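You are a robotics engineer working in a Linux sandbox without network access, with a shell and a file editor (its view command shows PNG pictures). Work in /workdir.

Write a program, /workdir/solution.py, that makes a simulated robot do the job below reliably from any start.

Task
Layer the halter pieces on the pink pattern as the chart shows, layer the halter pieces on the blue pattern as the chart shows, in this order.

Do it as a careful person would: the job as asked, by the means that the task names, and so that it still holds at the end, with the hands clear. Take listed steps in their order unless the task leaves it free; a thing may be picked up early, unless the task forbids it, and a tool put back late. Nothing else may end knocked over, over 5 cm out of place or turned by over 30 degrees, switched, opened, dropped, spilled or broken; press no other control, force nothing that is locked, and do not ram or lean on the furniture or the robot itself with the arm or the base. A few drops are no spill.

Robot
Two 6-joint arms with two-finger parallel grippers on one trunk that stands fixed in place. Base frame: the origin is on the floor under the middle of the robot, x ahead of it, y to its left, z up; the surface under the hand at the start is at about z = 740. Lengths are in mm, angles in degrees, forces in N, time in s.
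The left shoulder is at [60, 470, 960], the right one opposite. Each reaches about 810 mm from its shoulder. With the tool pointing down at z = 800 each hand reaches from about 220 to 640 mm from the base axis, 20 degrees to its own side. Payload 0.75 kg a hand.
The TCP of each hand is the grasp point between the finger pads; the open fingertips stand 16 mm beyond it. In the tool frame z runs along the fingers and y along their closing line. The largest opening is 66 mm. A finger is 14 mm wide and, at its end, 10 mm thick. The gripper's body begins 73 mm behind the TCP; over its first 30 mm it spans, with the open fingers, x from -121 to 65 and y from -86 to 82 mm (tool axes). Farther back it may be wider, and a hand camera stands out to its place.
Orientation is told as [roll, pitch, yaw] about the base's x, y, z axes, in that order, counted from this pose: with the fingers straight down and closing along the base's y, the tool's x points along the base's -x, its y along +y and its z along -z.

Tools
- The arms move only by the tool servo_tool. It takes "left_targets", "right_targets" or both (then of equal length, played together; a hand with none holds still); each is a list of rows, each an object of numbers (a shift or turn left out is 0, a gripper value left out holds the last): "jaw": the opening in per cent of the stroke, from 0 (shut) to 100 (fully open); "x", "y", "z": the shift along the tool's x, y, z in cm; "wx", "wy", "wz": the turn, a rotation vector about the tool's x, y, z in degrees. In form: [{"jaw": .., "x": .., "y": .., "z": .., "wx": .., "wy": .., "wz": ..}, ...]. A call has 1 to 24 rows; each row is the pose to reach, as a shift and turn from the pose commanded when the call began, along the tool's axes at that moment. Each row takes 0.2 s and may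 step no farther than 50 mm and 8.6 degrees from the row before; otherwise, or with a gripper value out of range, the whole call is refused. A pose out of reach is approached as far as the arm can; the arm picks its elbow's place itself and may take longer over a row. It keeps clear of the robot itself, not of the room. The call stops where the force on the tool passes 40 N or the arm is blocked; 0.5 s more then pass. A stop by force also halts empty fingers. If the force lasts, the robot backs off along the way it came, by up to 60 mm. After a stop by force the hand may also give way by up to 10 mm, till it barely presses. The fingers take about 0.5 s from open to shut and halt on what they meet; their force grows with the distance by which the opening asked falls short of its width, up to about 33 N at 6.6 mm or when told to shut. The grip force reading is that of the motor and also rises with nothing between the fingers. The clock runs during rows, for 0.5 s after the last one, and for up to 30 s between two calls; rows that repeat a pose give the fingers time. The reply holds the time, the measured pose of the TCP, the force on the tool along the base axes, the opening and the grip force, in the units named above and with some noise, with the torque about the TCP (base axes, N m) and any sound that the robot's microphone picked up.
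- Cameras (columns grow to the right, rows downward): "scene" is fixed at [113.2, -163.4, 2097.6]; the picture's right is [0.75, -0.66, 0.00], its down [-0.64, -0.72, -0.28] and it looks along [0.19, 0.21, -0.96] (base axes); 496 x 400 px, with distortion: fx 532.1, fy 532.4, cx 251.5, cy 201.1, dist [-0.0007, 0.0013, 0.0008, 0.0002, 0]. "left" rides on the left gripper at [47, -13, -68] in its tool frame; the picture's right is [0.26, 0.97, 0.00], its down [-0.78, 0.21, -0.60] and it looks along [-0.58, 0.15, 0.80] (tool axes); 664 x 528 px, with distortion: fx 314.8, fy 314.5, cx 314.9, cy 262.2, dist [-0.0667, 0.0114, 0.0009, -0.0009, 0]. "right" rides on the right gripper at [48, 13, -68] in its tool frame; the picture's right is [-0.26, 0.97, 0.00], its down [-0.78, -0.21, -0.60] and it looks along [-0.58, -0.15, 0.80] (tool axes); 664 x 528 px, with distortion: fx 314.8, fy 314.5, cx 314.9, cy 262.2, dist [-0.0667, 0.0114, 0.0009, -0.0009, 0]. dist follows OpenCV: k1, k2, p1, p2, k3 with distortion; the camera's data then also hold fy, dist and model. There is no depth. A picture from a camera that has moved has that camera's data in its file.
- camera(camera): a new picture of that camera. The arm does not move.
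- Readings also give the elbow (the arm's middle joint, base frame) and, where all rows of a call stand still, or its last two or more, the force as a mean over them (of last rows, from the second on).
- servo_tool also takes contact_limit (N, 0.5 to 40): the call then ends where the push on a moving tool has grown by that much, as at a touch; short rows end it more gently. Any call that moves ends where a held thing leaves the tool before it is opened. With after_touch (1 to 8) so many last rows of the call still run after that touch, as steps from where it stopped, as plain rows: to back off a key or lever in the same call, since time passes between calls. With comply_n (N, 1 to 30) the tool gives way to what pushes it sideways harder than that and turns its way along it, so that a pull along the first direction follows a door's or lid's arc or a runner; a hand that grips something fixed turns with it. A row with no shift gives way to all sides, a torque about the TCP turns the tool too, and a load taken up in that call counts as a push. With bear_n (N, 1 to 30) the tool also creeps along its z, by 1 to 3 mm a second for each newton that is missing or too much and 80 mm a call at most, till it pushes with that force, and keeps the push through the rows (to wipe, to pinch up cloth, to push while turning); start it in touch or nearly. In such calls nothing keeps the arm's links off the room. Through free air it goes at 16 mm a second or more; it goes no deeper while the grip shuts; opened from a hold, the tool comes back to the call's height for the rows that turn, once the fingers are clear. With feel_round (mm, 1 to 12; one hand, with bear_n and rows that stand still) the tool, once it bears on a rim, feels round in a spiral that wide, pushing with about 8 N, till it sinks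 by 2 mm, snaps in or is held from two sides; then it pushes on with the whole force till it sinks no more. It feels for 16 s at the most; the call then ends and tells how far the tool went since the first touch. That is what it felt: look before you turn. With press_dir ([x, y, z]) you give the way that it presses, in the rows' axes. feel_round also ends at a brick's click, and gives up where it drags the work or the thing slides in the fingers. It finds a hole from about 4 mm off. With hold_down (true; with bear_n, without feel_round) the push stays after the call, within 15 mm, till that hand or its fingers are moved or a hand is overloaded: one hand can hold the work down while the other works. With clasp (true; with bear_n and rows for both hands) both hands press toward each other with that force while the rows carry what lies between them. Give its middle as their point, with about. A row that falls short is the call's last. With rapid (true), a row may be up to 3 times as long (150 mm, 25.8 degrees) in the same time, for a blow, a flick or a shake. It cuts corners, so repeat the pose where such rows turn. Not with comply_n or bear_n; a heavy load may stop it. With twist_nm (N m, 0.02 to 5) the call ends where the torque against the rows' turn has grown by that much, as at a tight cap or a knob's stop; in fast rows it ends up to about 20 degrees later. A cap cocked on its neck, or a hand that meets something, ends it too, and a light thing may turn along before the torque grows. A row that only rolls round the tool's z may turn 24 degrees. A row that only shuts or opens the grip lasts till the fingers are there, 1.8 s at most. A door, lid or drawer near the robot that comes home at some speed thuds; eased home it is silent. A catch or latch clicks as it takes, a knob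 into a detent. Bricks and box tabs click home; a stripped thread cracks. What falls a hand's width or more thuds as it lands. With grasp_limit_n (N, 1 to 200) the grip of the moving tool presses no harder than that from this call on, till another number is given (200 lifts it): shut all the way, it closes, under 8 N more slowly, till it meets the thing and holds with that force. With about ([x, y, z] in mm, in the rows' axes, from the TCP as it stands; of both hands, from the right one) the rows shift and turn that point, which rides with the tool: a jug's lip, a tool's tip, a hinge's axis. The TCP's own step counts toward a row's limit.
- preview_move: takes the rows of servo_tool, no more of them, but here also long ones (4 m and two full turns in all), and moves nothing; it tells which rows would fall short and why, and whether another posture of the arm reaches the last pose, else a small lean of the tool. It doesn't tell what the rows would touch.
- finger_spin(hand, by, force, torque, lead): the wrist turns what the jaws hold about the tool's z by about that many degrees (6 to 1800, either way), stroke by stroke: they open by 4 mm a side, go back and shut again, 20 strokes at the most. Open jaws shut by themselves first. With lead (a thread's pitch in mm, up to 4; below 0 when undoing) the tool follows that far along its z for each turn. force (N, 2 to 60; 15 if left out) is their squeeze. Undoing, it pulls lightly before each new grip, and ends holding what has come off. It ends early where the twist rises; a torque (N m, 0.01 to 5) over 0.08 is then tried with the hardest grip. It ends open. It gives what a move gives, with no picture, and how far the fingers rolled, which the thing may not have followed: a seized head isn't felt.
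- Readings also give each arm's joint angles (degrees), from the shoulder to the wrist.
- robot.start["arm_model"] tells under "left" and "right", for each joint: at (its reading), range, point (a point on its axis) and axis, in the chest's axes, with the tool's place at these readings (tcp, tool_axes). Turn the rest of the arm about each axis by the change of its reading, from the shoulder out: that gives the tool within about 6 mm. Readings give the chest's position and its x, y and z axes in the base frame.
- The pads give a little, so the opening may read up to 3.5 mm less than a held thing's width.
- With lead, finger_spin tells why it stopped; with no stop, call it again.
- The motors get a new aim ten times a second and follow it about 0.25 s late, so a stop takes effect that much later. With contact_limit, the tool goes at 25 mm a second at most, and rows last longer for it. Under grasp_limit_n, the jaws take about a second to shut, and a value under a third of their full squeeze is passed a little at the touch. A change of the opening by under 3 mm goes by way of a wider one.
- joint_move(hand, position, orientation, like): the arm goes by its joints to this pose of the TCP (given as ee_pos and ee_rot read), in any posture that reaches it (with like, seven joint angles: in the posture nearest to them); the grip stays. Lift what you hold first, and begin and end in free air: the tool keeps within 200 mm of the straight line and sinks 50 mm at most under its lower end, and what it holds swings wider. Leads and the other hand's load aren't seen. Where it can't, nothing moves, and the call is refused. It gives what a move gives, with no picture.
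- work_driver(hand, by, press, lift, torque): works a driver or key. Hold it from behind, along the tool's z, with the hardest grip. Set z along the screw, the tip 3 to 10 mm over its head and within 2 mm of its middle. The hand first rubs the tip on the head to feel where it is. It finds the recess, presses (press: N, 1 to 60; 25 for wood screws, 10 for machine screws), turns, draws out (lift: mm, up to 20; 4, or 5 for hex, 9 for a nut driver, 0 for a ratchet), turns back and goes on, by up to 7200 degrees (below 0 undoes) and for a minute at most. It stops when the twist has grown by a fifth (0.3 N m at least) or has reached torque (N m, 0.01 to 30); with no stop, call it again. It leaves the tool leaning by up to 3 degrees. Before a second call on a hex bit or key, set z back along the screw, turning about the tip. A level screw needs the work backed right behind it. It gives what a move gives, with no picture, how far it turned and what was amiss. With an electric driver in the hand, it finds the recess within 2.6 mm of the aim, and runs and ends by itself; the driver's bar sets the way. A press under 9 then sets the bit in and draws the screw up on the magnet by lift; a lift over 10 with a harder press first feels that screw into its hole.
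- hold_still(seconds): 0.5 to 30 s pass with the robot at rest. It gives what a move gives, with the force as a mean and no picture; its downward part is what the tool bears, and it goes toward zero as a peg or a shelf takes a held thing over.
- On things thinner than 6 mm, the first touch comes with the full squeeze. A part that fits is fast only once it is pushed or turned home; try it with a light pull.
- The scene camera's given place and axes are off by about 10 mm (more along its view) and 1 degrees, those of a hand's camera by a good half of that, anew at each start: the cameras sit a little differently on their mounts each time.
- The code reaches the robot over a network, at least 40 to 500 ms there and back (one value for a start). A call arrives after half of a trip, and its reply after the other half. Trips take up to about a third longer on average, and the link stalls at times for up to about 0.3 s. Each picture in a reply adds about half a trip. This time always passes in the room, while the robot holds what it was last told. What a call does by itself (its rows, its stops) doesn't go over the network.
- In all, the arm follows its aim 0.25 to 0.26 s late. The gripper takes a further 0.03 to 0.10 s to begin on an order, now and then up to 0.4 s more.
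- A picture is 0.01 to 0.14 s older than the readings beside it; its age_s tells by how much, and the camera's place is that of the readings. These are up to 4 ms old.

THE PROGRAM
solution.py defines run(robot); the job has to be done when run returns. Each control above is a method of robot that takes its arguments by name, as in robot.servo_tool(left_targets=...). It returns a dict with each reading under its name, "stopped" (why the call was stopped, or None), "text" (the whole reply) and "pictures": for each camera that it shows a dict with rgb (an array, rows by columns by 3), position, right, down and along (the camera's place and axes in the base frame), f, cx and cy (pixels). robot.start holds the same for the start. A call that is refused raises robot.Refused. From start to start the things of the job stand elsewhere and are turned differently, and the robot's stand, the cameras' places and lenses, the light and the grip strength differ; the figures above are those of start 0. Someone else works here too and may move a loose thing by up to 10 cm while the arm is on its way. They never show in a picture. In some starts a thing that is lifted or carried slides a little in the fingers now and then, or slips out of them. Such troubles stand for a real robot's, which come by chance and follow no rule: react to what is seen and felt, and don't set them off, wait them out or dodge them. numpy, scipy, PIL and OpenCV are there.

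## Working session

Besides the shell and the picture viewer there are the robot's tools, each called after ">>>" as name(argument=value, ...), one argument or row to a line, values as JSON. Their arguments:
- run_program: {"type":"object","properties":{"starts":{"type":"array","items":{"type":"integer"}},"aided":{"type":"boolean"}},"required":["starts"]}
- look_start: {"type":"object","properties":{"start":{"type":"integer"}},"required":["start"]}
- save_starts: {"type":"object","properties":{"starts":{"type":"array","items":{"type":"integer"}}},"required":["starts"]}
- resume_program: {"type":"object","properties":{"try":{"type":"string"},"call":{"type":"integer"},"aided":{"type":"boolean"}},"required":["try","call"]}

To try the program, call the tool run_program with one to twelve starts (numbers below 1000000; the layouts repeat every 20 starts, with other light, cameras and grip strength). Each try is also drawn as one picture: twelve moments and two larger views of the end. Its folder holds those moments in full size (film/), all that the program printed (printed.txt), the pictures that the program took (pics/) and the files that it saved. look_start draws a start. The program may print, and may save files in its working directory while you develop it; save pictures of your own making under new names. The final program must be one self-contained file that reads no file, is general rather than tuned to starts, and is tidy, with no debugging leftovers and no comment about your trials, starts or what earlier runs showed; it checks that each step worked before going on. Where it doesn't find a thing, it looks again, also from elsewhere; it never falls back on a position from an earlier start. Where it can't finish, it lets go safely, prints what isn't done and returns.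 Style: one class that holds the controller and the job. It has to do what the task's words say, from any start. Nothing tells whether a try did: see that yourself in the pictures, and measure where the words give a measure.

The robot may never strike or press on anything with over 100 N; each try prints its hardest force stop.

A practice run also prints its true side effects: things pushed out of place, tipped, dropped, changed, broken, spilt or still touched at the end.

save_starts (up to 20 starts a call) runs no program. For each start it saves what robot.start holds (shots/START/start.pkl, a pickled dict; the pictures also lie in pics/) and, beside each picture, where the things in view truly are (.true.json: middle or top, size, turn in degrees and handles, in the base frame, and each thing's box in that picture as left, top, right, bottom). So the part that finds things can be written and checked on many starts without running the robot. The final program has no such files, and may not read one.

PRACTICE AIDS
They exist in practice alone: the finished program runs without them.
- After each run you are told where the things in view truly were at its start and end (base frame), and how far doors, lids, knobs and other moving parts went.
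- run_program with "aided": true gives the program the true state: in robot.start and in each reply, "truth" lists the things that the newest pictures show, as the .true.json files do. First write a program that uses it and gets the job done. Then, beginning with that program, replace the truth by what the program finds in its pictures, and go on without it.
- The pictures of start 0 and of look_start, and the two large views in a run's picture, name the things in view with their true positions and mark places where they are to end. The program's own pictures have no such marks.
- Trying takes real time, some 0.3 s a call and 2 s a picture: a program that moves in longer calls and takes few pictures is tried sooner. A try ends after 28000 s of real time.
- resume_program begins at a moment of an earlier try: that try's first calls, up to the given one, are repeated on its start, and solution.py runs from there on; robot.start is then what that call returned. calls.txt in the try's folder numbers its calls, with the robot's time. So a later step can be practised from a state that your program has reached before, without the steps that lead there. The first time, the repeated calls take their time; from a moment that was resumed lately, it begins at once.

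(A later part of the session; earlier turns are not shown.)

```bash
cd /workdir; cat dev/p2.py
```

```text
    # ---------------------------------------------------------------- seeing

    def view_of(self, arm, picture, place, axes):
        """A picture with its camera's pose and its tones."""
        rgb, mat = picture["rgb"].astype(np.float32), self.mat_mask(picture["rgb"])
        if mat.sum() > 3000:
            arm.mat = np.median(rgb[mat], axis=0)
        red, green, blue = cv2.split(np.log((cv2.GaussianBlur(rgb, (0, 0), 0.7) + 5) / (arm.mat + 5)).astype(np.float32))
        ripple = np.abs(red + green - cv2.GaussianBlur(red + green, (0, 0), 4)) / 2
        speckle = cv2.medianBlur(np.minimum(ripple * 2000, 60).astype(np.uint8), 15).astype(np.float32) / 2000
        return SimpleNamespace(arm=arm, picture=picture, place=place, axes=axes, opening=arm.jaw,
                               tones=cv2.merge([red - green, blue - green, green, speckle]))

    @staticmethod
    def pixels_of(view, points):
        """Where points lie in a view, and whether they are in it and clear of the fingers."""
        arm, pixels = view.arm, project(view.picture, view.place, view.axes, points)
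        clear = ((pixels > 2) & (pixels < np.array(view.tones.shape[1::-1]) - 3)).all(-1)
        sight = unit((points - view.place) @ view.axes @ arm.mount_axes.T)
        for side in ([1, 1, 1], [1, -1, 1]):
            edges = (FINGER_EDGES + [0, view.opening / 2, 0]) * side + TIP - arm.mount - arm.expected[21:]
            walls = unit(np.cross(edges[:, 0], edges[:, 1]))
            walls *= np.sign(walls @ edges.mean((0, 1)))[:, None]
            clear &= (sight @ walls.T).min(-1) < -0.025
        return pixels, clear

    def from_above(self, view):
        """The tone that a view shows in each cell of the plan, and how steeply it sees the cell."""
        points = raised(self.cells, MAT_Z + 2)
        pixels, clear = self.pixels_of(view, points)
        tones = sample(cv2.GaussianBlur(view.tones, (0, 0), 1.5), pixels)
        distance = np.linalg.norm((tones[..., None, :] - list(TONES.values())) / TONE_SPREAD, axis=-1)
        return distance.argmin(-1), clear * unit(view.place - points)[..., 2]

    def draw_plan(self, view, anew=True):
        """Enters a view where it is the steepest; anew, also wherever it is steep enough."""
        tones, worth = self.from_above(view)
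        better = worth > np.clip(self.plan_worth, 0.45, 0.72 if anew else 1.0)
        self.plan[better], self.plan_worth[better] = tones[better], worth[better]

    def shows(self, *tones):
        return np.isin(self.plan, [list(TONES).index(tone) for tone in tones])

    def things(self, kind):
        """The things of a kind in the plan, with their middles and their main faces."""
        whole = cv2.contourArea(OUTLINE.astype(np.float32)) * (SIZES[kind] / PLAN_CELL) ** 2
        labels = ndimage.label(ndimage.binary_opening(self.shows(*FACES[kind]), iterations=2))[0]
        ground, found = self.shows("mat", "plain", *PATTERNS), []
        for label in np.nonzero(np.bincount(labels.ravel())[1:] > 0.25 * whole)[0] + 1:
            blob = ndimage.binary_fill_holes(labels == label)
            ring = ndimage.binary_dilation(blob, iterations=8) & ~ndimage.binary_dilation(blob, iterations=3)
            if blob.sum() < 1.7 * whole and ground[ring].mean() > 0.5:
                face = max(FACES[kind], key=lambda tone: self.shows(tone)[blob].sum())
                found.append(SimpleNamespace(kind=kind, face=face, blob=blob, middle=self.cells[blob].mean(0),
                                             share=blob.sum() / whole))
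        return found

    def loose(self, kind):
        """The things of a kind that are not yet part of a stack, the most complete first."""
        taken = [stack.pose[:2] for stack in self.stacks.values() if kind in LAYERS[:stack.layers]]
        free = [thing for thing in self.things(kind) if all(np.linalg.norm(thing.middle - at) > 60 for at in taken)]
        return sorted(free, key=lambda thing: abs(np.log(thing.share)))

    def fit_outline(self, view, face, size, pose, height, spans=(8, 4, 2.5, 2, 2), part=(CENTROID, np.inf)):
        """Draws an outline onto the edges of a face's colour near it, using the part within a radius of a point.

        height gives the heights of points of the rim. Returns the pose, the share of the visible rim that fits,
        and the share of it that has the face's colour just inside.
        """
        points, normals = rim(OUTLINE * size, 150)
        used = np.linalg.norm(points - part[0], axis=1) < part[1]
        points, normals, pose = points[used], normals[used], np.array(pose, float)
        for span in spans:
            at, out, t = placed(points, pose), turned(normals, pose[2]), np.arange(-span - 2, span + 2.01, 0.25)
            probes = raised(at[:, None] + t[:, None] * out[:, None], np.reshape(height(at, out), (-1, 1)))
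            pixels, clear = self.pixels_of(view, probes)
            tones = (sample(view.tones, pixels)[..., :3] - TONES[face][:3]) / (1.6 * TONE_SPREAD[:3])
            likeness = np.exp(-0.5 * (tones ** 2).sum(-1))
            change = np.linalg.norm((tones[:, 12:-4] - tones[:, 4:-12]) * [1, 1, 2], axis=2)
            score = np.sqrt(change) * likeness[:, :-16] * np.clip(1.3 - likeness[:, 16:] / (likeness[:, :-16] + 0.01), 0, 1)
            near = score > 0.6 * score.max(1, keepdims=True)
            miss = t[8:-8][(change * near).argmax(1)]
            visible, strength = clear.all(1), np.clip(score.max(1) / 0.3, 0, 1)
            weight = visible * strength / (1 + (2 * miss / span) ** 2) ** 2
            lever = at - pose[:2]
            jacobian = np.column_stack([out, lever[:, 0] * out[:, 1] - lever[:, 1] * out[:, 0]])
            pose += np.linalg.solve(jacobian.T * weight @ jacobian + np.diag([0.1, 0.1, 300]), jacobian.T * weight @ miss)
        count = max(visible.sum(), len(points) / 2)
        return SimpleNamespace(pose=pose, fit=np.exp(-0.5 * (miss[visible & (strength > 0.5)] / 1.2) ** 2).sum() / count,
                               filled=(likeness[visible, 0] > 0.2).sum() / count)

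    @staticmethod
    def rim_height(view):
        """Where its side faces the camera, a pattern's colour ends at the mat."""
        return lambda at, out: np.where(((view.place[:2] - at) * out).sum(1) > 0, MAT_Z + 1, PATTERN_Z)

    def rough_poses(self, thing):
        """Three poses, one for each corner as the apex, that put the most of a thing's border on its outline."""
        points, normals = rim(OUTLINE * SIZES[thing.kind], 60)
        shifts = thing.middle + np.stack(np.meshgrid(*[np.arange(-42, 43, 3.0)] * 2), -1).reshape(-1, 2)
        shape, found = ndimage.gaussian_filter(thing.blob.astype(np.float32), 1.5), []
        for angle in np.radians(np.arange(0, 360, 5)):
            probes = shifts[:, None] + turned(np.vstack([points - 4 * normals, points + 4 * normals]), angle)
            values = sample(shape, ((probes - PLAN_CORNER) / PLAN_CELL)[..., ::-1])
            scores = values[:, :60].sum(1) - 1.5 * values[:, 60:].sum(1)
            found.append(np.r_[shifts[scores.argmax()], angle, scores.max()])
        found = np.roll(found, 12 - np.argmax(found, axis=0)[3], axis=0).reshape(3, 24, 4)
        return found[range(3), found[..., 3].argmax(1), :3]

    def fit_thing(self, view, thing, heading, z=MAT_Z + CLOTH_THICKNESS):
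        """Gives a thing its pose. Its three corners are much alike; the one toward heading is the likeliest apex."""
        size, height = SIZES[thing.kind], self.rim_height(view) if thing.kind in PATTERNS else lambda *_: z
        fits = [self.fit_outline(view, thing.face, size, pose, height) for pose in self.rough_poses(thing)]
        best = max(fits, key=lambda found: found.fit + 0.06 * np.cos(found.pose[2] - heading))
        thing.pose, thing.fit = np.r_[best.pose[:2], wrap(best.pose[2])], best.fit
        return thing

    def folded_corner(self, piece):
        """A corner of a piece that is missing from its place, if there is one."""
        spots = placed(TIPS[:, None] + np.linspace(0.1, 0.3, 5)[:, None] * (CENTROID - TIPS[:, None]), piece.pose)
        shares = sample(piece.blob.astype(np.float32), ((spots - PLAN_CORNER) / PLAN_CELL)[..., ::-1]).mean(1)
        return shares.argmin() if shares.min() < 0.5 else None

    def fit_held(self, view, face, stack, guess, lift):
        """Fits a piece that lies on a stack but for its apex, which is held up by lift."""
        border, normals = rim(OUTLINE * SIZES[stack.colour], 60)

        def height(at, _):
            beyond = ((within(at, stack.pose)[:, None] - border) * normals).sum(2).max(1)
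            station = np.linalg.norm(at - placed(APEX, guess), axis=1)
            lying = np.interp(beyond, [5, 35], [self.top_of(stack), MAT_Z]) + CLOTH_THICKNESS
            return lying + lift * np.clip(1 - station / 70, 0, 1) ** 2

        return self.fit_outline(view, face, 1.0, guess, height, (12, 6, 3, 2, 2), (-APEX, 123 if lift < 15 else 107))

    def find_corners(self, view, face, pose, z):
        """Where the three corners of a piece near a pose lie, each found by itself; None if there is no such piece."""
        span = np.arange(-125.0, 126)
        cells = placed(CENTROID, pose) + np.stack(np.meshgrid(span, span, indexing="ij"), -1)
        pixels, clear = self.pixels_of(view, raised(cells, z))
        colours = np.array(list(TONES.values()))[:, :3]
        distance = np.linalg.norm((sample(view.tones, pixels)[..., None, :3] - colours) / TONE_SPREAD[:3], axis=-1)
        labels = ndimage.label(ndimage.binary_opening(clear & (distance.argmin(-1) == list(TONES).index(face))))[0]
        cloth = cells[labels == np.bincount(labels[85:-85, 85:-85].ravel(), minlength=2)[1:].argmax() + 1]
        if len(cloth) < 3000:
            return None
        corners = []
        for tip, corner in zip(TIPS, CORNERS):
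            reach = within(cloth, joined(pose, corner))[:, 0]
            end = cloth[reach > reach.max() - 2].mean(0) + turned([2, 0], pose[2] + corner[2])
            found = self.fit_outline(view, face, 1.0, np.r_[end - turned(tip, pose[2]), pose[2]], lambda *_: z,
                                     (6, 4, 2.5, 2), (tip, 50))
            corners.append(placed(tip, found.pose) if found.fit > 0.5 else end)
        return np.array(corners)

    @staticmethod
    def top_of(stack):
        return PATTERN_Z + CLOTH_THICKNESS * stack.layers

    def look_at(self, arm, point, yaw=0.0):
        """A view with the point just below the open fingertips, entered in the plan."""
        self.park(self.other(arm))
        sight = arm.mount - TIP + 250 * unit(TIP + [14, 0, 0] - arm.mount)
        yaw, pitch, place = self.wound(arm, point, yaw), np.radians(10), raised(point, 910)
        for _ in range(4):
            place = (place + raised(point, MAT_Z) - self.leaned(arm, place, yaw, pitch) @ sight) / 2
        self.cross(arm, np.r_[place, yaw, pitch], jaw=STROKE, rest=2)
        view = self.look(arm)
        self.draw_plan(view)
        return view

    def wound(self, arm, point, yaw):
        """The same yaw, wound to where the wrist can reach it."""
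        bearing = self.outward(arm, point)[1]
        return bearing + np.clip(wrap(yaw - bearing), -WRIST_TURN, WRIST_TURN)

    def nearest_arm(self, *points):
        return min(self.arms.values(), key=lambda arm: max(self.outward(arm, point)[0] for point in points))

    def locate(self, kind, near, heading=0.0, arm=None):
        """Looks closely at the thing of a kind that was last seen near a point, and follows it if it has moved."""
        for attempt in range(4):
            view = self.look_at(arm or self.nearest_arm(near), near, yaw=[0.0, 0.0, 0.6, -0.6][attempt])
            found = [thing for thing in self.loose(kind) if np.linalg.norm(thing.middle - near) < 140]
            if not found:
                continue
            thing = min(found, key=lambda thing: np.linalg.norm(thing.middle - near))
            centred, near = np.linalg.norm(thing.middle - near) < 25, thing.middle
            self.fit_thing(view, thing, heading)
            if centred and (thing.fit > 0.6 or attempt > 1):
                return thing
        raise GiveUp(f"the {kind} piece is not where it was")

    # ---------------------------------------------------------------- getting ready

    def prepare(self, arm):
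        """Finds the fingertips in the hand's picture, and the arm's errors from three views of the grid."""
        x, y, turn = 380.0, 210.0 * arm.side, -arm.side * np.radians(70)
        self.travel(arm, [x, y, 900], rest=2)
        picture = self.robot.camera(camera=arm.name)["pictures"][arm.name]
        self.find_fingertips(arm, picture, STROKE)
        self.register(arm, picture, arm.q)
        for stop in ([x, y, 835, turn], [x + 40, y - 70 * arm.side, 850, turn / 3.5, np.radians(-15)]):
            self.travel(arm, stop, rest=2)
            self.look(arm)

    def join_frames(self, view):
        """Both arms must count the grid's lines alike: shifts an arm's frame to where its view agrees with the plan."""
        tones, worth = self.from_above(view)
        both, arm = (worth > 0.65) & (self.plan_worth > 0.65), view.arm
        shifts = [GRID * [i, k] for i in (0, -1, 1) for k in (0, -1, 1)]
        shift = max(shifts, key=lambda way: (np.roll(tones, np.rint(way / PLAN_CELL).astype(int), (0, 1)) == self.plan)[both].sum())
        arm.errors[15:17] += shift
        arm.expected[15:17] += shift
        arm.sightings = [(q, place + raised(shift, 0), axes) for q, place, axes in arm.sightings]
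        view.place = view.place + raised(shift, 0)

    def survey(self, first=False):
        """Draws the plan afresh from views of both hands."""
        self.plan_worth[:] = 0
        for arm in self.arms.values():
            self.park(self.other(arm))
            if first:
                self.prepare(arm)
            for count, (x, y) in enumerate(((250, 30), (430, 130), (430, 330), (250, 430), (250, 230))):
                self.cross(arm, [x, y * arm.side, 930, 0, np.radians(8)], jaw=STROKE, rest=2)
                view = self.look(arm)
                if first and count == 0:
                    self.join_frames(view)
                self.draw_plan(view, anew=False)
            if len(arm.sightings) < 3:
                raise GiveUp(f"the {arm.name} hand's camera finds no grid on the mat")
```

```bash
cd /workdir; cat dev/p3.py
```

```text
    # ---------------------------------------------------------------- taking hold

    def can_reach(self, arm, place, axes):
        q, miss = self.solve(arm, place, axes, arm.aim)
        if miss > 1:
            return False
        row = self.row(arm.command, *self.chain(arm, q)[:2], arm.jaw)
        return "fall short" not in self.robot.preview_move(**{arm.name + "_targets": [row]})["text"]

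    @staticmethod
    def stances(arm, point, yaw):
        """Skews from a yaw and pitches in which the hand reaches a point of the mat, the best first."""
        yaws, pitches = yaw + STANCES[:, 0], STANCES[:, 1]
        back = np.column_stack([np.sin(pitches) * np.cos(yaws), np.sin(pitches) * np.sin(yaws), np.cos(pitches)])
        return STANCES[np.linalg.norm(np.r_[point, MAT_Z] + WRIST * back - arm.points[1], axis=1) < REACH - 5]

    def land(self, arm, point, axes):
        """Lowers the fingertips till they bear lightly on the mat."""
        for height, step in ((14, 20), (8, 4), (3.5, 4)):
            stopped = self.move(arm, raised(point, MAT_Z + height), axes, step=step)
            if stopped and self.tip_pose(arm)[0][2] > MAT_Z + 5:
                raise GiveUp(f"the {arm.name} hand was stopped: {stopped[:90]}")
            if height > 10:
                self.settle(arm, 1.5, 1)
        force = arm.name + "_wrist_force"
        free, give = self.state[force][2], np.clip((self.outward(arm, point)[0] / 330) ** 2, 0.6, 2.5)
        for _ in range(14):
            place, turn = self.tip_pose(arm)
            step = max(0.7 * (place[2] - MAT_Z - 0.5), give)
            arm.aim = arm.aim + self.solve(arm, place - step * UP, turn, arm.q)[0] - arm.q
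            stopped = self.send(arm, [(*self.led(arm), arm.jaw)])
            height = self.tip_pose(arm)[0][2]
            if place[2] - height > 0.5 * step and height > MAT_Z + 1.5:
                free = self.state[force][2]
            if stopped or (self.state[force][2] - free > 4 and place[2] - height < 0.3 * step):
                return

    def stack_under(self, point):
        """The stack that open fingers at a point would come down on, if any."""
        for stack in self.stacks.values():
            border = placed(OUTLINE * SIZES[stack.colour], stack.pose).astype(np.float32)
            if cv2.pointPolygonTest(border, tuple(map(float, point)), True) > -6:
                return stack
        return None

    def still_there(self, arm, thing, corner, floor):
        """Whether the corner under the fingers lies where it was seen."""
        picture, size = self.robot.camera(camera=arm.name)["pictures"][arm.name], SIZES[thing.kind]
        view, tip = self.view_of(arm, picture, *self.camera_pose(arm, arm.q)), size * TIPS[corner]
        found = self.fit_outline(view, thing.face, size, thing.pose, lambda *_: floor + CLOTH_THICKNESS, part=(tip, 60))
        return found.filled > 0.4 and np.linalg.norm(placed(tip, found.pose) - placed(tip, thing.pose)) < 8

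    def pinch(self, arm, thing, station, facing=1, corner=0):
        """Takes a piece by a corner, with a finger on the mat to either side, so that it rises between them.

        The hand faces the way the corner points, or with facing -1 the other way. Returns where it grips the piece.
        """
        soft, pose = thing.kind != "cup", joined(thing.pose, CORNERS[corner])
        apex, ahead = placed(APEX * SIZES[thing.kind], pose), turned([1, 0], pose[2])
        distance, bearing = self.outward(arm, apex)
        creep = turned([np.interp(distance, [400, 560, 660], [0.5, 2, 5]), 0], bearing)
        yaw = self.wound(arm, apex, pose[2] + (facing < 0) * np.pi)
        stances = self.stances(arm, apex - station * ahead, yaw) + [yaw, 0]
        if not len(stances):
            raise GiveUp(f"the {thing.kind} piece is out of reach")
        self.cross(arm, np.r_[max(apex[0], STAND_X + 70), apex[1], 860, stances[0]], jaw=48 if soft else STROKE, rest=0)
        for stance in stances:
            axes = tool_axes(*stance)
            edge = 6 * axes[:2, 2] @ ahead  # a leaning fingertip meets the cloth with its edge
            point = apex - (station - edge) * ahead - creep
            if self.can_reach(arm, raised(point - [7, 0], MAT_Z - 4), axes):
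                break
        else:
            raise GiveUp(f"the {thing.kind} piece lies too near the robot")
        self.travel(arm, np.r_[max(point[0], STAND_X + 50), point[1], 830, stance], np.r_[point, 789, stance], rest=2)
        stack = self.stack_under(point)
        floor = self.top_of(stack) if stack else MAT_Z
        if not self.still_there(arm, thing, corner, floor):
            raise GiveUp(f"the {thing.kind} piece has moved")

        if stack is None:
            self.land(arm, point, axes)
            miss = within(self.tip_pose(arm)[0][:2] - point - 0.6 * creep, np.r_[0, 0, pose[2]])
            if abs(miss[0]) > 2 or abs(miss[1]) > 3.5:
                point = point - 0.8 * turned(miss, pose[2])
                self.land(arm, point, axes)
        else:
            self.move(arm, raised(point + creep, floor + 8), axes, step=10)
            self.move(arm, raised(point + creep, floor + 1), axes, step=3)
            self.settle(arm)
        for count in range(5):
            self.grip(arm, 0, grasp_limit_n=200 if soft else 10)
            if count and self.state[arm.name + "_grasp_force"] > (14 if soft else 7):
                break
        place = self.tip_pose(arm)[0]
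        stopped = self.move(arm, place + 14 * UP, axes, step=6)
        depth = (apex - place[:2]) @ ahead + edge
        if stopped or depth < 4 or self.state[arm.name + "_opening"] < 0.8:
            self.move(arm, place + 4 * UP, axes, step=6)
            self.let_go(arm)
            raise GiveUp(f"the fingers got no firm hold of the {thing.kind} piece")
        arm.load, self.plan[thing.blob] = thing.kind, list(TONES).index("mat")
        return SimpleNamespace(at=within(place[:2], pose) * [1, 0], skew=wrap(stance[0] - pose[2]), pitch=stance[1],
                               height=place[2] - floor)

    def let_go(self, arm, opening=30.0, forward=6.0, rise=45.0):
        """Opens, and draws the fingers up and a little the way the hand faces."""
        arm.load = None
        self.grip(arm, opening)
        away = raised(turned([forward, 0], arm.turn[0]), rise)
        self.travel(arm, np.r_[self.aimed(arm)[0] + away, arm.turn], step=12, rest=0)

    # ---------------------------------------------------------------- towing the gold

    @staticmethod
    def bent_track(start, bend, radius, run):
        """The poses of a piece that is towed round a bend and then straight on."""
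        arc = radius * abs(bend)
        way = np.linspace(0, arc + run, 13)
        headings = start[2] + bend * np.minimum(way / max(arc, 1), 1)
        middle = (headings[1:] + headings[:-1]) / 2
        steps = np.diff(way)[:, None] * np.column_stack([np.cos(middle), np.sin(middle)])
        return trailing(placed(AXLE, start) + np.vstack([[0, 0], np.cumsum(steps, axis=0)]), headings)

    @staticmethod
    def smooth_track(start, end):
        """The poses of a piece that is towed along a curve which runs out straight into a pose."""
        span = np.linalg.norm(placed(AXLE, end) - placed(AXLE, start))
        knots = np.array([placed(AXLE + [span * share, 0], pose)
                          for share, pose in ((0, start), (0.22, start), (-0.55, end), (-0.3, end), (0, end))])
        t = np.linspace(0, 1, 19)[:, None]
        for _ in range(4):
            ahead = np.diff(knots, axis=-2)
            knots = knots[..., :-1, :] + t[..., None] * ahead
        return trailing(knots[:, 0], np.unwrap(np.r_[start[2], np.arctan2(ahead[:, 0, 1], ahead[:, 0, 0])])[1:])

    def room_for(self, piece):
        """How far each cell of the plan is from anything but bare mat and from any other piece; the mat's bounds."""
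        own = ndimage.binary_dilation(piece.blob, iterations=3)
        taken = np.any([thing.blob for kind in LAYERS for thing in self.things(kind)], axis=0) & ~own
        bare, free = (ndimage.distance_transform_edt(area) * PLAN_CELL for area in (self.shows("mat") | own, ~taken))
        low, high = np.percentile(self.cells[bare > 4], [0.2, 99.8], axis=0) + [[-6], [6]]
        return SimpleNamespace(bare=bare, free=free, low=low, high=high)

    @staticmethod
    def lack(distances, points, wanted):
        """The share of the room wanted round some points that is missing."""
        cells = np.moveaxis((points - PLAN_CORNER) / PLAN_CELL, -1, 0)
        return np.mean(np.clip(1 - ndimage.map_coordinates(distances, cells, order=1) / wanted, 0, 1), axis=-1)

    @staticmethod
    def too_near(pose):
        """The cost of taking a piece by a corner that lies close to the stand."""
        return 50 * max(STAND_X + 32 + 45 * abs(np.sin(pose[2])) - placed(APEX, pose)[0], 0)

    def rate(self, room, corner, track, flip=False):
        """A tow by a corner with the hand that suits it best, the pose in which it leaves the piece, and its cost."""
        last = joined(track[-1], [-2 * APEX[0] - FLIP_GAIN, 0, np.pi]) if flip else track[-1]
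        swept = along(BODY, np.vstack([track, last]))
        grip, hands = placed(APEX, track[0]), along(np.array([[FLIP_LEAD if flip else TOW_LEAD, 0]]), track)[:, 0]
        fingers = placed(FINGER_ROOM, track[0])
        cost = (900 * self.lack(room.free, swept[-1], 10) + 1200 * self.lack(room.free, swept, 6).max()
                + 600 * self.lack(room.bare, fingers[:, None], 6).max() + 220 * self.lack(room.bare, fingers, 22)
                + 20 * np.abs(swept - np.clip(swept, room.low, room.high)).sum(2).mean(1).max()
                + 8 * max(min(STAND_X + 36, hands[0, 0]) - hands[:, 0].min(), 0)
                + self.too_near(track[0]) + 150 * (flip and corner != 0))
        points = np.vstack([grip, hands, placed(APEX, last) if flip else hands[-1]])
        headings, options = np.r_[track[0, 2], track[:, 2], track[-1, 2]], []
        for arm in self.arms.values():
            x, y = (points - arm.points[1, :2]).T
            distance = np.hypot(x, y)
            strain = (flip * 0.5 * max(distance[-1] - 570, 0) + 2 * max(distance.max() - 640, 0)
                      + 2 * max(190 - distance.min(), 0))
            for facing in (1, -1):
                yaws = headings + (facing < 0) * np.pi
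                twist, stances = np.abs(np.unwrap(wrap(yaws - np.arctan2(y, x)))), self.stances(arm, grip, yaws[0])
                if len(stances) and twist[0] < WRIST_TURN - 0.1 and twist.max() < WRIST_TURN + 0.2:
                    awkward = facing > 0 if flip else facing < 0 and corner != 0
                    options.append((strain + 100 * np.abs(stances[0]).sum() + 3 * twist.max()
                                    + 200 * max(twist.max() - WRIST_TURN, 0) + 120 * awkward, arm.name, facing))
        strain, hand, facing = min(options, default=(np.inf, HANDS[0], 1))
        return SimpleNamespace(arm=self.arms[hand], facing=facing, corner=corner, track=track, flip=flip, home=False,
                               result=joined(last, inverse(CORNERS[-corner if flip else corner])), cost=cost + strain)

    def way_home(self, room, pose, stack):
        """The best tow from a pose onto a stack. Only a long and nearly straight one brings a piece in line."""
        tows = []
        for corner in (1, -1):
            track = self.smooth_track(joined(pose, CORNERS[corner]), joined(stack.pose, CORNERS[corner]))
            steps = np.linalg.norm(np.diff(along(AXLE[None], track)[:, 0], axis=0), axis=1) + 1e-3
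            curvature = np.abs(np.diff(track[:, 2]) / steps).max()
            tow = self.rate(room, corner, track) if curvature < 1 / 25 else SimpleNamespace(cost=np.inf)
            tow.cost += 8000 * max(curvature - 1 / 300, 0) + 0.6 * max(170 - steps.sum(), 0) + 0.05 * steps.sum()
            tow.home = True
            tows.append(tow)
        return min(tows, key=lambda tow: tow.cost)

    def next_tow(self, piece, stack):
        """Tows a piece home if it can; else turns it over or shifts it, to where it has a good way on."""
        room, upside_down = self.room_for(piece), piece.face == "glitter"
        flip = upside_down and self.too_near(piece.pose) < FAIR_TOW
        best = SimpleNamespace(cost=np.inf) if upside_down else self.way_home(room, piece.pose, stack)
        if best.cost < FAIR_TOW:
            return best
        tows = []
        for corner in (0, 1, -1):
            for bend, radius, run in itertools.product(np.radians(np.arange(-108, 109, 12)), (70, 140, 280), range(0, 280, 20)):
                if radius * abs(bend) + run < 300 and (bend or radius == 70):
                    tow = self.rate(room, corner, self.bent_track(joined(piece.pose, CORNERS[corner]), bend, radius, run), flip)
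                    tow.cost += 25 * abs(bend) + 0.03 * run + (0 if flip else FAIR_TOW)
                    tows.append(tow)
        for tow in sorted(tows, key=lambda tow: tow.cost):
            if tow.cost > best.cost:
                break
            if upside_down and not flip:
                tow.cost += self.too_near(tow.result - [16, 0, 0]) + 100 * abs(wrap(tow.result[2] - piece.pose[2]))
            else:
                tow.cost += self.way_home(room, tow.result, stack).cost
            best = min(best, tow, key=lambda tow: tow.cost)
        if best.cost == np.inf:
            raise GiveUp("there is no way to tow the gold piece")
        return best

    def tow(self, piece, tow):
        """Drags a piece by a lifted corner; then turns it like a page if it is to be turned, and lets the corner fall."""
        arm, track = tow.arm, tow.track[::2]
        if tow.home:
            track = self.smooth_track(track[0], joined(track[-1], TOW_LAG * [1, tow.corner, tow.corner]))[::2]
        self.park(self.other(arm))
        hold = self.pinch(arm, piece, station=7.0, facing=tow.facing, corner=tow.corner)
        yaw = arm.turn[0] - wrap(hold.skew, np.pi) - track[0, 2]

        def over(pose, back, height, pitch):
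            return np.r_[placed(hold.at - [back, 0], pose), MAT_Z + height, yaw + pose[2], pitch]

        if tow.flip:
            lean, pitches = -tow.facing * FLIP_LEAN, hold.pitch * np.clip(1 - np.arange(len(track)) / 4, 0, 1)
            self.travel(arm, *[over(pose, slack(FLIP_HEIGHT), FLIP_HEIGHT, pitch) for pose, pitch in zip(track, pitches)],
                        step=11, rest=2)
            arc = ((-30, 68, lean / 4), (30, 62, 0.75 * lean), (60, 45, lean), (85, 28, lean))
            self.travel(arm, *[over(track[-1], hold.at[0] + APEX[0] + past, *stop) for past, *stop in arc], step=10)
            self.let_go(arm, opening=50, forward=-30 * tow.facing, rise=42)
            return

        # Pulling makes a ridge behind the lifted corner. Peeling the piece back, before and after, rolls it out.
        lean, lift = -tow.facing * TOW_LEAN, 3 * tow.home
        peel = ((25, 25, hold.pitch), (60, 45, lean / 3), (90, 50, lean / 1.5), (50, 50, lean / 1.2))
        self.travel(arm, *[over(track[0], *stop) for stop in peel], step=11, rest=0)
        self.travel(arm, *[over(pose, slack(TOW_HEIGHT), TOW_HEIGHT + lift, lean) for pose in track], step=11, rest=2)
        peel = ((45, 60), (145, 56), (45, 55), (slack(TOW_HEIGHT) + 3, TOW_HEIGHT))
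        self.travel(arm, *[over(track[-1], back, height + lift, lean) for back, height in peel], step=10, rest=2)
        self.settle(arm)
        self.let_go(arm, opening=16, forward=0)

    # ---------------------------------------------------------------- laying

    def find_stack(self, view, stack):
        """Finds a stack again by its pattern's rim, or first by its top if it has been moved."""
        def rim_near(pose):
            return self.fit_outline(view, stack.colour, SIZES[stack.colour], pose, self.rim_height(view), (6, 4, 2.5, 2, 2))

        self.draw_plan(view)
        found = rim_near(stack.pose)
        for top in self.things(LAYERS[stack.layers - 1] if stack.layers else stack.colour) if found.fit < 0.45 else []:
            if np.linalg.norm(top.middle - stack.pose[:2]) < 130:
                moved = rim_near(self.fit_thing(view, top, stack.pose[2], self.top_of(stack)).pose)
                found = max(found, moved, key=lambda fitted: fitted.fit)
        if found.fit > 0.45 and self.worst_miss(found.pose, stack.pose) > 5:
            stack.pose = found.pose

    def watch(self, arm, stack):
        """Sets the other hand's camera beside a stack. Returns a function that takes a view from there."""
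        eye = self.other(arm)
        x, y = placed([-74, -152 * arm.side], stack.pose)
        forward = max(STAND_X + 60 - x, 0)
        self.cross(eye, [x + forward, y, 941, 0, forward / 250, arm.side * np.radians(35)], jaw=STROKE, rest=2)
        first = self.look(eye)
        self.find_stack(first, stack)
        return lambda: self.view_of(eye, self.robot.camera(camera=eye.name)["pictures"][eye.name], first.place, first.axes)

    @staticmethod
    def worst_miss(pose, goal, size=1.0):
        return np.linalg.norm(placed(size * OUTLINE, pose) - placed(size * OUTLINE, goal), axis=1).max()

    def draw_in(self, arm, hold, stack):
        """Spreads a hanging piece by dragging it over the stand's top, and draws it from there toward the stack."""
        def on_axis(x, z, pitch=0.0):
            y = stack.pose[1] + (x - stack.pose[0]) * np.tan(stack.pose[2])
            return np.array([x, y, z, stack.pose[2] + hold.skew, pitch])

        self.travel(arm, on_axis(STAND_X + 90, CARRY_Z), on_axis(STAND_X + 75, STAND_Z + 94), step=20, rest=0)
        self.travel(arm, on_axis(STAND_X + 40, STAND_Z + 60), on_axis(STAND_X - 60, STAND_Z + 60), step=10)
        take_view = self.watch(arm, stack)

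        # The piece's base must leave the stand before its middle lies down, so the hand stays higher for a near stack.
        pitch, home = max(hold.pitch, np.radians(-12)), placed(hold.at, stack.pose)[0]
        high = np.interp(home, [STAND_X + 170, STAND_X + 215], [22, 0])
        self.travel(arm, on_axis(STAND_X + 5, STAND_Z + 58), on_axis(STAND_X + 45, STAND_Z + 32),
                    on_axis(STAND_X + 75, STAND_Z - 13 + high), on_axis(STAND_X + 130, STAND_Z - 37 + high, pitch),
                    on_axis(max(home - 52, STAND_X + 147), self.top_of(stack) + LAY_HEIGHT + 0.7 * high, pitch), step=9, rest=2)
        return take_view

    def steer(self, arm, hold, face, stack, take_view):
        """Drags a piece home on a stack, swinging the hand out to bring its base in line. Returns its last fit."""
        floor, grip = self.top_of(stack), hold.at + [3, 0]
        length, home = grip[0] - AXLE[0], AXLE[0] - 1.2
        axle = within(self.tip_pose(arm)[0][:2], stack.pose) * [1, 0] - [length, 0]
        rests, found = [32, 18, 8, 2, 0, 0], None
        while True:
            view, tip = take_view(), self.tip_pose(arm)[0]
            way = tip[:2] - placed(axle, stack.pose)
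            angle, lift = np.arctan2(way[1], way[0]), tip[2] - floor
            guess = np.r_[tip[:2] - turned(hold.at - [slack(lift), 0], angle), angle]
            found = max((self.fit_held(view, face, stack, pose, lift) for pose in [guess, found.pose if found else guess]),
                        key=lambda fitted: fitted.fit)
            axle, held = within(placed([AXLE, grip], found.pose if found.fit > 0.2 else guess), stack.pose)
            short = home - axle[0]
            rests = [rest for rest in rests if rest < max(short - 3, 1)]
            folded = found.fit < 0.17 and found.filled < 0.65
            if folded or not rests or (len(rests) == 1 and short < 1.5 and abs(held[1]) < 2):
                return found
            rest = rests.pop(0)
            swing = np.clip(-axle[1] * (length / max(short - 4, 14) - 0.5), -16, 16) if rest > 2 else 0.0
            lead = np.sqrt(length ** 2 - min(abs(swing - axle[1]), 60) ** 2)
            ends = axle[0] + np.clip(short - rest, 0, 3), max(home - rest, axle[0])
            steps = [np.array([x + lead + slack(lift), swing]) - held for x in ends]
            self.travel(arm, *[np.r_[tip[:2] + turned(step * [1, 0.85], stack.pose[2]), floor + LAY_HEIGHT, arm.turn]
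                               for step in steps], step=5, rest=2)

    def lay(self, arm, piece, stack):
        """Takes a piece of cloth to a stack. If it doesn't come to lie flat and in place, it is drawn in once more."""
        hold = self.pinch(arm, piece, station=8.0)
        for allowed in (8, 10, 14, 20):
            place, (yaw, pitch, _) = self.aimed(arm)[0], arm.turn
            peel = ((15, 21, 1), (40, 71, 0.7), (60, CARRY_Z - place[2], 0.3))
            self.travel(arm, *[np.r_[place + raised(turned([-back, 0], yaw - hold.skew), rise), yaw, pitch * share]
                               for back, rise, share in peel], step=14, rest=0)
            found = self.steer(arm, hold, piece.face, stack, self.draw_in(arm, hold, stack))
            if found.fit > 0.45 and found.filled > 0.75 and self.worst_miss(found.pose, stack.pose) < allowed:
                break
        self.let_go(arm, forward=0)

    @staticmethod
    def cup_place(stack):
        return np.r_[placed(0.7 * (1 - SIZES["cup"]) * CENTROID, stack.pose), stack.pose[2]]

    def set_cup(self, arm, cup, stack):
        """Carries the cup level, and sets it down in the middle of a stack."""
        size, hold = SIZES["cup"], self.pinch(arm, cup, station=10.0)
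        self.travel(arm, np.r_[self.aimed(arm)[0][:2], 850, arm.turn], step=15, rest=0)
        take_view = self.watch(arm, stack)
        goal = self.cup_place(stack)
        floor = self.top_of(stack) + hold.height
        stop = np.r_[placed(hold.at, goal), floor + 7, goal[2] + hold.skew, hold.pitch]
        self.travel(arm, stop + [0, 0, 850 - stop[2], 0, 0], stop + [0, 0, 25, 0, 0], step=25, rest=0)
        self.travel(arm, stop, step=6, rest=2)
        self.settle(arm)
        z = self.tip_pose(arm)[0][2] - hold.height + 2
        found = self.fit_outline(take_view(), "cup", size, goal, lambda *_: z, (14, 7, 3, 2, 2), (-size * APEX, 80))
        if found.fit > 0.45 and self.worst_miss(found.pose, goal, size) > 14:
            stop[:2] = placed(within(stop[:2], found.pose), goal)
            stop[3] += wrap(goal[2] - found.pose[2])
            self.travel(arm, stop, step=5)
        self.travel(arm, stop - [0, 0, 3, 0, 0], step=3)
        self.let_go(arm, opening=60, forward=0)

    # ---------------------------------------------------------------- truing up

    def stroke(self, point, way, floor):
        """Rolls a hand over, sets the side of one fingertip lightly on a piece, and slides it, if the hand gets there."""
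        arm = self.nearest_arm(point)
        self.park(self.other(arm))
        self.cross(arm, np.r_[max(point[0], STAND_X + 70), point[1], 880], jaw=STROKE, rest=0)
        for side in (1, -1) if way[1] > 0 else (-1, 1):
            roll = -side * np.radians(44)
            at = raised(point, floor) - self.leaned(arm, raised(point, floor), 0, 0, roll) @ [0, side * (STROKE / 2 + 10), -1.2]
            axes = self.leaned(arm, at, 0, 0, roll)
            if all(self.can_reach(arm, at + raised(end - [5, 0], -2), axes) for end in (0 * way, way)):
                break
        else:
            return
        self.travel(arm, np.r_[at + 45 * UP, 0, 0, roll], np.r_[at + 13 * UP, 0, 0, roll], step=20)
        self.settle(arm, 1, 2)
        for height in (7, 3.5):
            self.move(arm, at + height * UP, axes, step=4)
        give = np.clip((self.outward(arm, point)[0] / 330) ** 2, 0.6, 2.5)
        forces = [self.state[arm.name + "_wrist_force"][2]]
        for _ in range(14):
            start = self.nudge(arm, -np.clip(give / 1.5, 0.6, 1.0) * UP)
            forces.append(self.state[arm.name + "_wrist_force"][2])
            if len(forces) > 3 and (forces[-2:] > np.median(forces[:-2]) + [1.2, 3]).all():
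                break
        count, rise = int(np.linalg.norm(way) / 3) + 1, 0.0
        for done in range(1, count + 1):
            moved = self.nudge(arm, raised(way / count, rise)) - start
            lag = (way * done / count - moved[:2]) @ unit(way)
            rise = give / 2 if lag > 5 else -moved[2] if moved[2] > 0.4 and lag < 2 else 0.0
        for rise in (1.5 * give, 1.5 * give, 3):
            self.nudge(arm, rise * UP)
        self.move(arm, self.aimed(arm)[0] + 40 * UP, step=12, touching=True)

    def view_stack(self, stack):
        view = self.look_at(self.nearest_arm(stack.pose[:2]), placed(CENTROID, stack.pose))
        self.find_stack(view, stack)
        return view

    def true_up(self, kind, stack):
        """Looks how a piece of cloth lies on a stack, and strokes its corners into place. Returns whether they are."""
        z = self.top_of(stack) + CLOTH_THICKNESS
        for allowed in (7.5, 8, 9, 10, 14):
            corners = self.find_corners(self.view_stack(stack), FACES[kind][-1], stack.pose, z)
            if corners is None:
                return False
            goals = placed(TIPS, stack.pose)
            misses = np.linalg.norm(goals - corners, axis=1)
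            if misses.max() < allowed or misses.max() > 32 or allowed > 10:
                return misses.max() < allowed
            worst = np.argmax(misses + 0.4 * ((goals - corners) * unit(goals - goals.mean(0))).sum(1))
            self.stroke(corners[worst] + 26 * unit(corners.mean(0) - corners[worst]),
                        (goals - corners)[worst] / max(1, misses[worst] / 20), z)

    def cup_sits(self, stack):
        size, z = SIZES["cup"], self.top_of(stack) + CLOTH_THICKNESS
        view, goal = self.view_stack(stack), self.cup_place(stack)
        found = self.fit_outline(view, "cup", size, goal, lambda *_: z)
        return found.fit > 0.45 and self.worst_miss(found.pose, goal, size) < 14

    # ---------------------------------------------------------------- the job

    def choose(self, kind, stack):
        """The loose thing of a kind that belongs to a stack: as many as are needed, and of them the nearest to it."""
        others = [other for other in self.stacks.values() if other is not stack and kind in LAYERS[other.layers:]]
        for _ in range(2):
            found = self.loose(kind)[:1 + len(others)]
            if len(found) > len(others):
                break
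            self.survey()
        if not found:
            raise GiveUp(f"no loose {kind} piece is to be seen")
        return min(found, key=lambda thing: np.linalg.norm(thing.middle - stack.pose[:2])
                   - sum(np.linalg.norm(thing.middle - other.pose[:2]) for other in others))

    def bring(self, kind, stack):
        """Puts a loose thing of a kind on a stack. The gold, which crumples when it hangs, is towed there."""
        near, heading = self.choose(kind, stack).middle, stack.pose[2]
        for _ in range(5):
            piece = self.locate(kind, near, heading)
            if kind != "gold":
                arm = self.nearest_arm(placed(APEX * SIZES[kind], piece.pose), placed(APEX, stack.pose))
                self.park(self.other(arm))
                return (self.set_cup if kind == "cup" else self.lay)(arm, piece, stack)
            tow = self.next_tow(piece, stack)
            self.tow(piece, tow)
            if tow.home:
                return None
            near, heading = placed(CENTROID, tow.result), tow.result[2]
        raise GiveUp("the gold piece would not turn over and come in line")

    def add_layer(self, stack):
        kind = LAYERS[stack.layers]
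        for _ in range(4):
            trouble = f"the {kind} piece did not come to lie flat and in place"
            try:
                self.bring(kind, stack)
            except GiveUp as reason:
                trouble = reason
                self.free_hands()
                self.survey()
            if self.cup_sits(stack) if kind == "cup" else self.true_up(kind, stack):
                stack.layers += 1
                return
        raise GiveUp(trouble)

    def free_hands(self):
        """Sets down what a hand still holds, over the mat, and takes both hands out of the way."""
        for arm in sorted(self.arms.values(), key=lambda arm: not arm.load):
            self.start_afresh(arm)
            if arm.load and self.state[arm.name + "_opening"] > 0.6 and self.aimed(arm)[0][2] > MAT_Z + 75:
                x, y = np.maximum(self.aimed(arm)[0][:2], [STAND_X + 130, -np.inf])
                self.cross(arm, np.r_[x, y, 900, arm.turn], rest=0)
                self.travel(arm, np.r_[x + 40, y, 830], np.r_[x + 110, y, 790], step=15)
            if arm.load or arm.jaw < 20:
                self.let_go(arm)
            self.park(arm)

    def run(self):
        try:
            self.survey(first=True)
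            for colour in PATTERNS:
                pattern = self.locate(colour, self.choose_pattern(colour).middle)
                self.stacks[colour] = SimpleNamespace(colour=colour, pose=pattern.pose, layers=0)
            for stack in self.stacks.values():
                while stack.layers < len(LAYERS):
                    self.add_layer(stack)
        except (GiveUp, self.robot.Refused) as reason:
            print(f"Stopped: {reason}.")
        try:
            self.free_hands()
        except (GiveUp, self.robot.Refused) as reason:
            print(f"The hands may not be clear: {reason}.")
        for colour in PATTERNS:
            missing = LAYERS[self.stacks[colour].layers if colour in self.stacks else 0:]
            print(f"Not done on the {colour} pattern: {', '.join(missing)}." if missing else f"The {colour} pattern is layered.")

    def choose_pattern(self, colour):
        if not self.loose(colour):
            self.survey()
        if not self.loose(colour):
            raise GiveUp(f"the {colour} pattern is not to be seen")
        return self.loose(colour)[0]


def run(robot):
    HalterJob(robot).run()
```

```bash
cd /workdir; cat dev/dbg.py; cat dev/mk.sh; cat dev/ed.py 2>/dev/null || find . -name ed.py | head; cat dev/e26.py
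```

```text
# ======== development layer
import pickle, time, traceback
np.set_printoptions(precision=1, suppress=True, linewidth=170)
_log = open('log.txt', 'w')
def log(*a): _log.write(' '.join(str(x) for x in a) + '\n'); _log.flush()
PAL = np.array([[60,120,60],[0,215,255],[0,128,128],[255,255,255],[150,190,240],[40,40,40],[200,100,255],[255,150,60],[128,0,128]], np.uint8)
class Spy:
    def __init__(s, robot): s.r = robot; s.start = robot.start; s.truth = robot.start.get('truth'); s.Refused = robot.Refused
    def camera(s, **k):
        r = s.r.camera(**k); s.truth = r.get('truth'); return r
    def __getattr__(s, n): return getattr(s.r, n)
deg = lambda a: round(float(np.degrees(a)), 1)
LIMIT = 1300; KEEP_ON = False; CHOICES = {}
class Dbg(HalterJob):
    n = 0; cur = None; lands = 0
    def t(s): return int(s.state['time_s'])
    def keep(s, view, tag, **more):
        s.n += 1; cv2.imwrite(f'x_{s.n:03d}_{tag}_{view.arm.name}.png', view.picture['rgb'][:, :, ::-1])
        pic = {k: v for k, v in view.picture.items() if k != 'rgb'}
        pickle.dump(dict(pic=pic, place=view.place, axes=view.axes, hand=view.arm.name, shift=view.arm.expected[21:], truth=s.robot.truth, stacks={k: vars(v).copy() for k, v in s.stacks.items()}, **more), open(f'x_{s.n:03d}_{tag}_{view.arm.name}.pkl', 'wb'))
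    def plan_pic(s, tag): s.n += 1; cv2.imwrite(f'p_{s.n:03d}_{tag}.png', PAL[s.plan][::-1, ::-1]); np.save(f'p_{s.n:03d}_{tag}.npy', s.plan.astype(np.int8))
    def true(s, name, near):
        ts = [x for x in s.robot.truth or [] if name in x['name']]
        return min(ts, key=lambda x: np.linalg.norm(np.array(x['centre'][:2]) - near)) if ts else None
    def send(s, arm, poses, **o):
        r = super().send(arm, poses, **o)
        if 'out of reach' in s.state['text']: log('  SHORT', s.state['text'].split('out of reach')[1].split('\n')[0][35:200])
        if r: log('  STOP', arm.name, s.t(), r[:130], s.tip_pose(arm)[0])
        return r
    def grip(s, arm, opening, **o):
        super().grip(arm, opening, **o); s.gs = getattr(s, 'gs', 0) + bool(s.state['stopped'])
        if s.state['stopped'] and 'passed its limit at 40' not in s.state['stopped']: log('  GRIPSTOP', s.state['stopped'][:120])
    def survey(s, first=False):
        super().survey(first); s.plan_pic('survey')
        log('survey', s.t(), [len(a.sightings) for a in s.arms.values()], [a.expected[15:17] for a in s.arms.values()], ' '.join(f"{k[:4]}{len(s.loose(k))}" for k in SIZES))
    def look_at(s, *a, **k): s.cur = super().look_at(*a, **k); return s.cur
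    def locate(s, kind, near, heading=0.0, arm=None):
        n0 = s.t()
        if n0 > LIMIT: raise TimeoutError
        try: t = super().locate(kind, near, heading, arm)
        finally: s.keep(s.cur, 'see' + kind)
        log(f' see {t.face} {s.cur.arm.name[0]} {t.pose[:2]} {deg(t.pose[2])} fit {t.fit:.2f} {t.filled:.2f} t{n0}'); return t
    def pinch(s, arm, thing, station, facing=1, corner=0):
        s.gs = 0; s.lands = 0; h = super().pinch(arm, thing, station, facing, corner)
        log(f"  pinch {arm.name[0]} {h.at[:1] - APEX[0]*SIZES[thing.kind]} h {h.height:.1f} pitch {deg(h.pitch)} skew {deg(wrap(h.skew, np.pi))} o {s.state[arm.name + '_opening']} lands {s.lands} stops {s.gs}"); return h
    def land(s, *a): s.lands += 1; super().land(*a)
    def next_tow(s, piece, stack):
        t = super().next_tow(piece, stack); s.plan_pic('lane'); tr = t.track
        log('  tow', 'home' if t.home else 'flip' if t.flip else 'shift', t.arm.name[0], 'corner', t.corner, 'facing', t.facing, 'bend', deg(tr[-1][2] - tr[0][2]), 'cost', round(t.cost), 'to', t.result[:2], deg(wrap(t.result[2]))); return t
    def choice(s, name, value):
        if not hasattr(s, 'rng'): s.rng = np.random.default_rng(int(s.robot.start['pictures']['left']['rgb'].sum()))
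        vs = CHOICES.get(name, [value]); v = vs[s.rng.integers(len(vs))]; log('  choice', name, v); return v
    def still_there(s, arm, thing, corner, floor):
        ok = super().still_there(arm, thing, corner, floor); f = s.last; tip = SIZES[thing.kind] * TIPS[corner]; s.keep(s.lastview, 'there')
        log(f"  there {ok} {within(placed(tip, f.pose), joined(thing.pose, CORNERS[corner])) - SIZES[thing.kind] * APEX} f {f.fit:.2f} {f.filled:.2f}"); return ok or f.filled > 0.1
    def fit_held(s, view, face, stack, guess, lift):
        f = super().fit_held(view, face, stack, guess, lift)
        a, g = within([placed(AXLE, f.pose), placed([70, 0], f.pose)], stack.pose); text = f"{a[0] + 45:.0f}/{a[1]:+.1f}/{g[1]:+.0f} f{f.fit*100:.0f},{f.filled*100:.0f}"
        if view is not s.hv: s.keep(view, 'held' + face, guess=guess, lift=lift, face=face, colour=stack.colour); s.trail.append(text); s.hv, s.hf = view, f.fit
        elif f.fit > s.hf: s.trail[-1] = text + '*'
        return f
    hv = None
    def steer(s, *a):
        s.trail = []
        try: return super().steer(*a)
        finally: log('  steer', ' | '.join(s.trail))
    def find_stack(s, view, stack):
        p = stack.pose.copy(); s.keep(view, 'stack'); super().find_stack(view, stack); s.rimfit = s.last.fit
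        if np.linalg.norm(p[:2] - stack.pose[:2]) > 1.5 or abs(p[2] - stack.pose[2]) > 0.015: log('  stack moved', stack.pose[:2] - p[:2], deg(stack.pose[2] - p[2]), f'{s.rimfit:.2f}')
    def fit_outline(s, view, face, size, *a, **k):
        s.last = super().fit_outline(view, face, size, *a, **k); s.lastview = view
        if face == 'cup' and len(a) > 3: s.keep(view, 'heldcup', z=a[1](0, 0), goal=a[0]); log(f"  cupheld {within(s.last.pose[:2], a[0])} {deg(s.last.pose[2] - a[0][2])} f {s.last.fit:.2f} {s.last.filled:.2f}")
        return s.last
    def tr(s, kind, stack):
        t = s.true(kind, stack.pose[:2]); p = s.true(stack.colour, stack.pose[:2])
        return f"true {np.array(t['centre'][:2]) - p['centre'][:2] + [17, 0]} top {'/'.join(str(round((s.true(k, stack.pose[:2]) or dict(top_z=0))['top_z'])) for k in LAYERS[:LAYERS.index(kind) + 1])}" if t and p else ''
    def find_corners(s, view, face, pose, z):
        c = super().find_corners(view, face, pose, z); whole = s.fit_outline(view, face, 1.0, pose, lambda *_: z)
        log(f"LIES {s.st.colour} {face}", None if c is None else (c - placed(TIPS, pose)).round().astype(int).tolist(), f"f whole {whole.fit:.2f} rim {s.rimfit:.2f} {s.tr(s.kind, s.st)} pic {s.n}"); return c
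    def stroke(s, point, way, floor):
        log('  stroke', within(point, s.st.pose), way); super().stroke(point, way, floor)
    def true_up(s, kind, stack):
        s.kind, s.st = kind, stack; ok = super().true_up(kind, stack); log('RESULT', stack.colour, kind, ok, s.t()); return ok or KEEP_ON
    def cup_sits(s, stack):
        ok = super().cup_sits(stack); f = s.last
        log(f"RESULT {stack.colour} cup {ok} {within(f.pose[:2], s.cup_place(stack))} {deg(f.pose[2] - stack.pose[2])} f {f.fit:.2f} {s.tr('cup', stack)} t{s.t()}"); return ok or KEEP_ON
    def free_hands(s):
        e = traceback.format_exc()
        if 'GiveUp' in e or 'Dropped' in e: log('TROUBLE', e.strip().split('\n')[-1][-170:])
        super().free_hands()
def run(robot):
    try: Dbg(Spy(robot)).run()
    except Exception: log(traceback.format_exc()[-900:])
cd /workdir; cat dev/p1.py dev/p2.py dev/p3.py > dev/final.py
if [ "$1" = final ]; then cp dev/final.py solution.py; else cat dev/final.py dev/dbg.py $1 > solution.py; fi
class F:
    def __init__(s, name): s.name = '/workdir/dev/' + name; s.t = open(s.name).read()
    def sub(s, a, b):
        assert s.t.count(a) == 1, (s.t.count(a), a); s.t = s.t.replace(a, b); return s
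    def cut(s, start, end, new=''):
        i = s.t.index(start); j = s.t.index(end, i); s.t = s.t[:i] + new + s.t[j:]; return s
    def save(s): open(s.name, 'w').write(s.t)


class Ex(Dbg):
    def discard(s, kind, near, to):
        piece = s.locate(kind, near); arm = s.nearest_arm(placed(APEX, piece.pose), to); s.park(s.other(arm))
        s.pinch(arm, piece, 8.0); p = s.aimed(arm)[0]
        s.travel(arm, np.r_[p[0] - 60, p[1], 920], np.r_[to[0] - 60, to[1], 920], np.r_[to[0] + 40, to[1], 790], step=35, rest=0); s.let_go(arm)
    def true_up(s, kind, stack):
        s.kind, s.st = kind, stack; s.find_corners(s.view_stack(stack), 'plain', stack.pose, PATTERN_Z + 1.4); return True
    def run(s):
        s.survey(first=True)
        for colour in PATTERNS: s.stacks[colour] = SimpleNamespace(colour=colour, pose=s.locate(colour, s.choose_pattern(colour).middle).pose, layers=0)
        pink, blue = s.stacks.values()
        s.add_layer(pink)
        s.discard('lining', (pink.pose + blue.pose)[:2] / 2 - [17, 0], blue.pose[:2] - [17, 165])
        s.add_layer(blue)
CHOICES = dict(height=[42., 56.], depth=[120, 145]); LIMIT = 480
def run(robot):
    try: Ex(Spy(robot)).run()
    except TimeoutError: pass
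    except Exception: log(traceback.format_exc()[-700:])
```

```bash
cd /workdir; ls runs | tail -3; for s in 20 21 22 23 24 26 27 32 35 36; do echo == $s; f=$(ls runs/033*/*_$s/log.txt runs/033*/*$s/log.txt 2>/dev/null | head -1); grep -E "steer|LIES|stroke" $f | cut -c1-200; done; cat dev/lg.sh
```

```text
033_start32
033_start35
033_start36
== 20
== 21
== 22
== 23
== 24
== 26
== 27
== 32
== 35
== 36
# lg.sh run starts... : a short log
r=$1; shift
for s in "$@"; do echo "== $s"; grep -v "^ see \(pink\|blue\|mesh\|lining\|cup\)\|survey\|^  stroke\|steer\|stack moved\|cupheld\|before release${X:+\\|$X}" runs/${r}_start$s/log.txt | sed 's/ f[0-9]*,[0-9]*//g; s/ pitch 0.0 skew -\?0.0//; s/ lands 1//; s/ stops [0-9]//; s/ rim [0-9.]*//; s/<run_path>.//; s/  */ /g' | cut -c1-130; done
```

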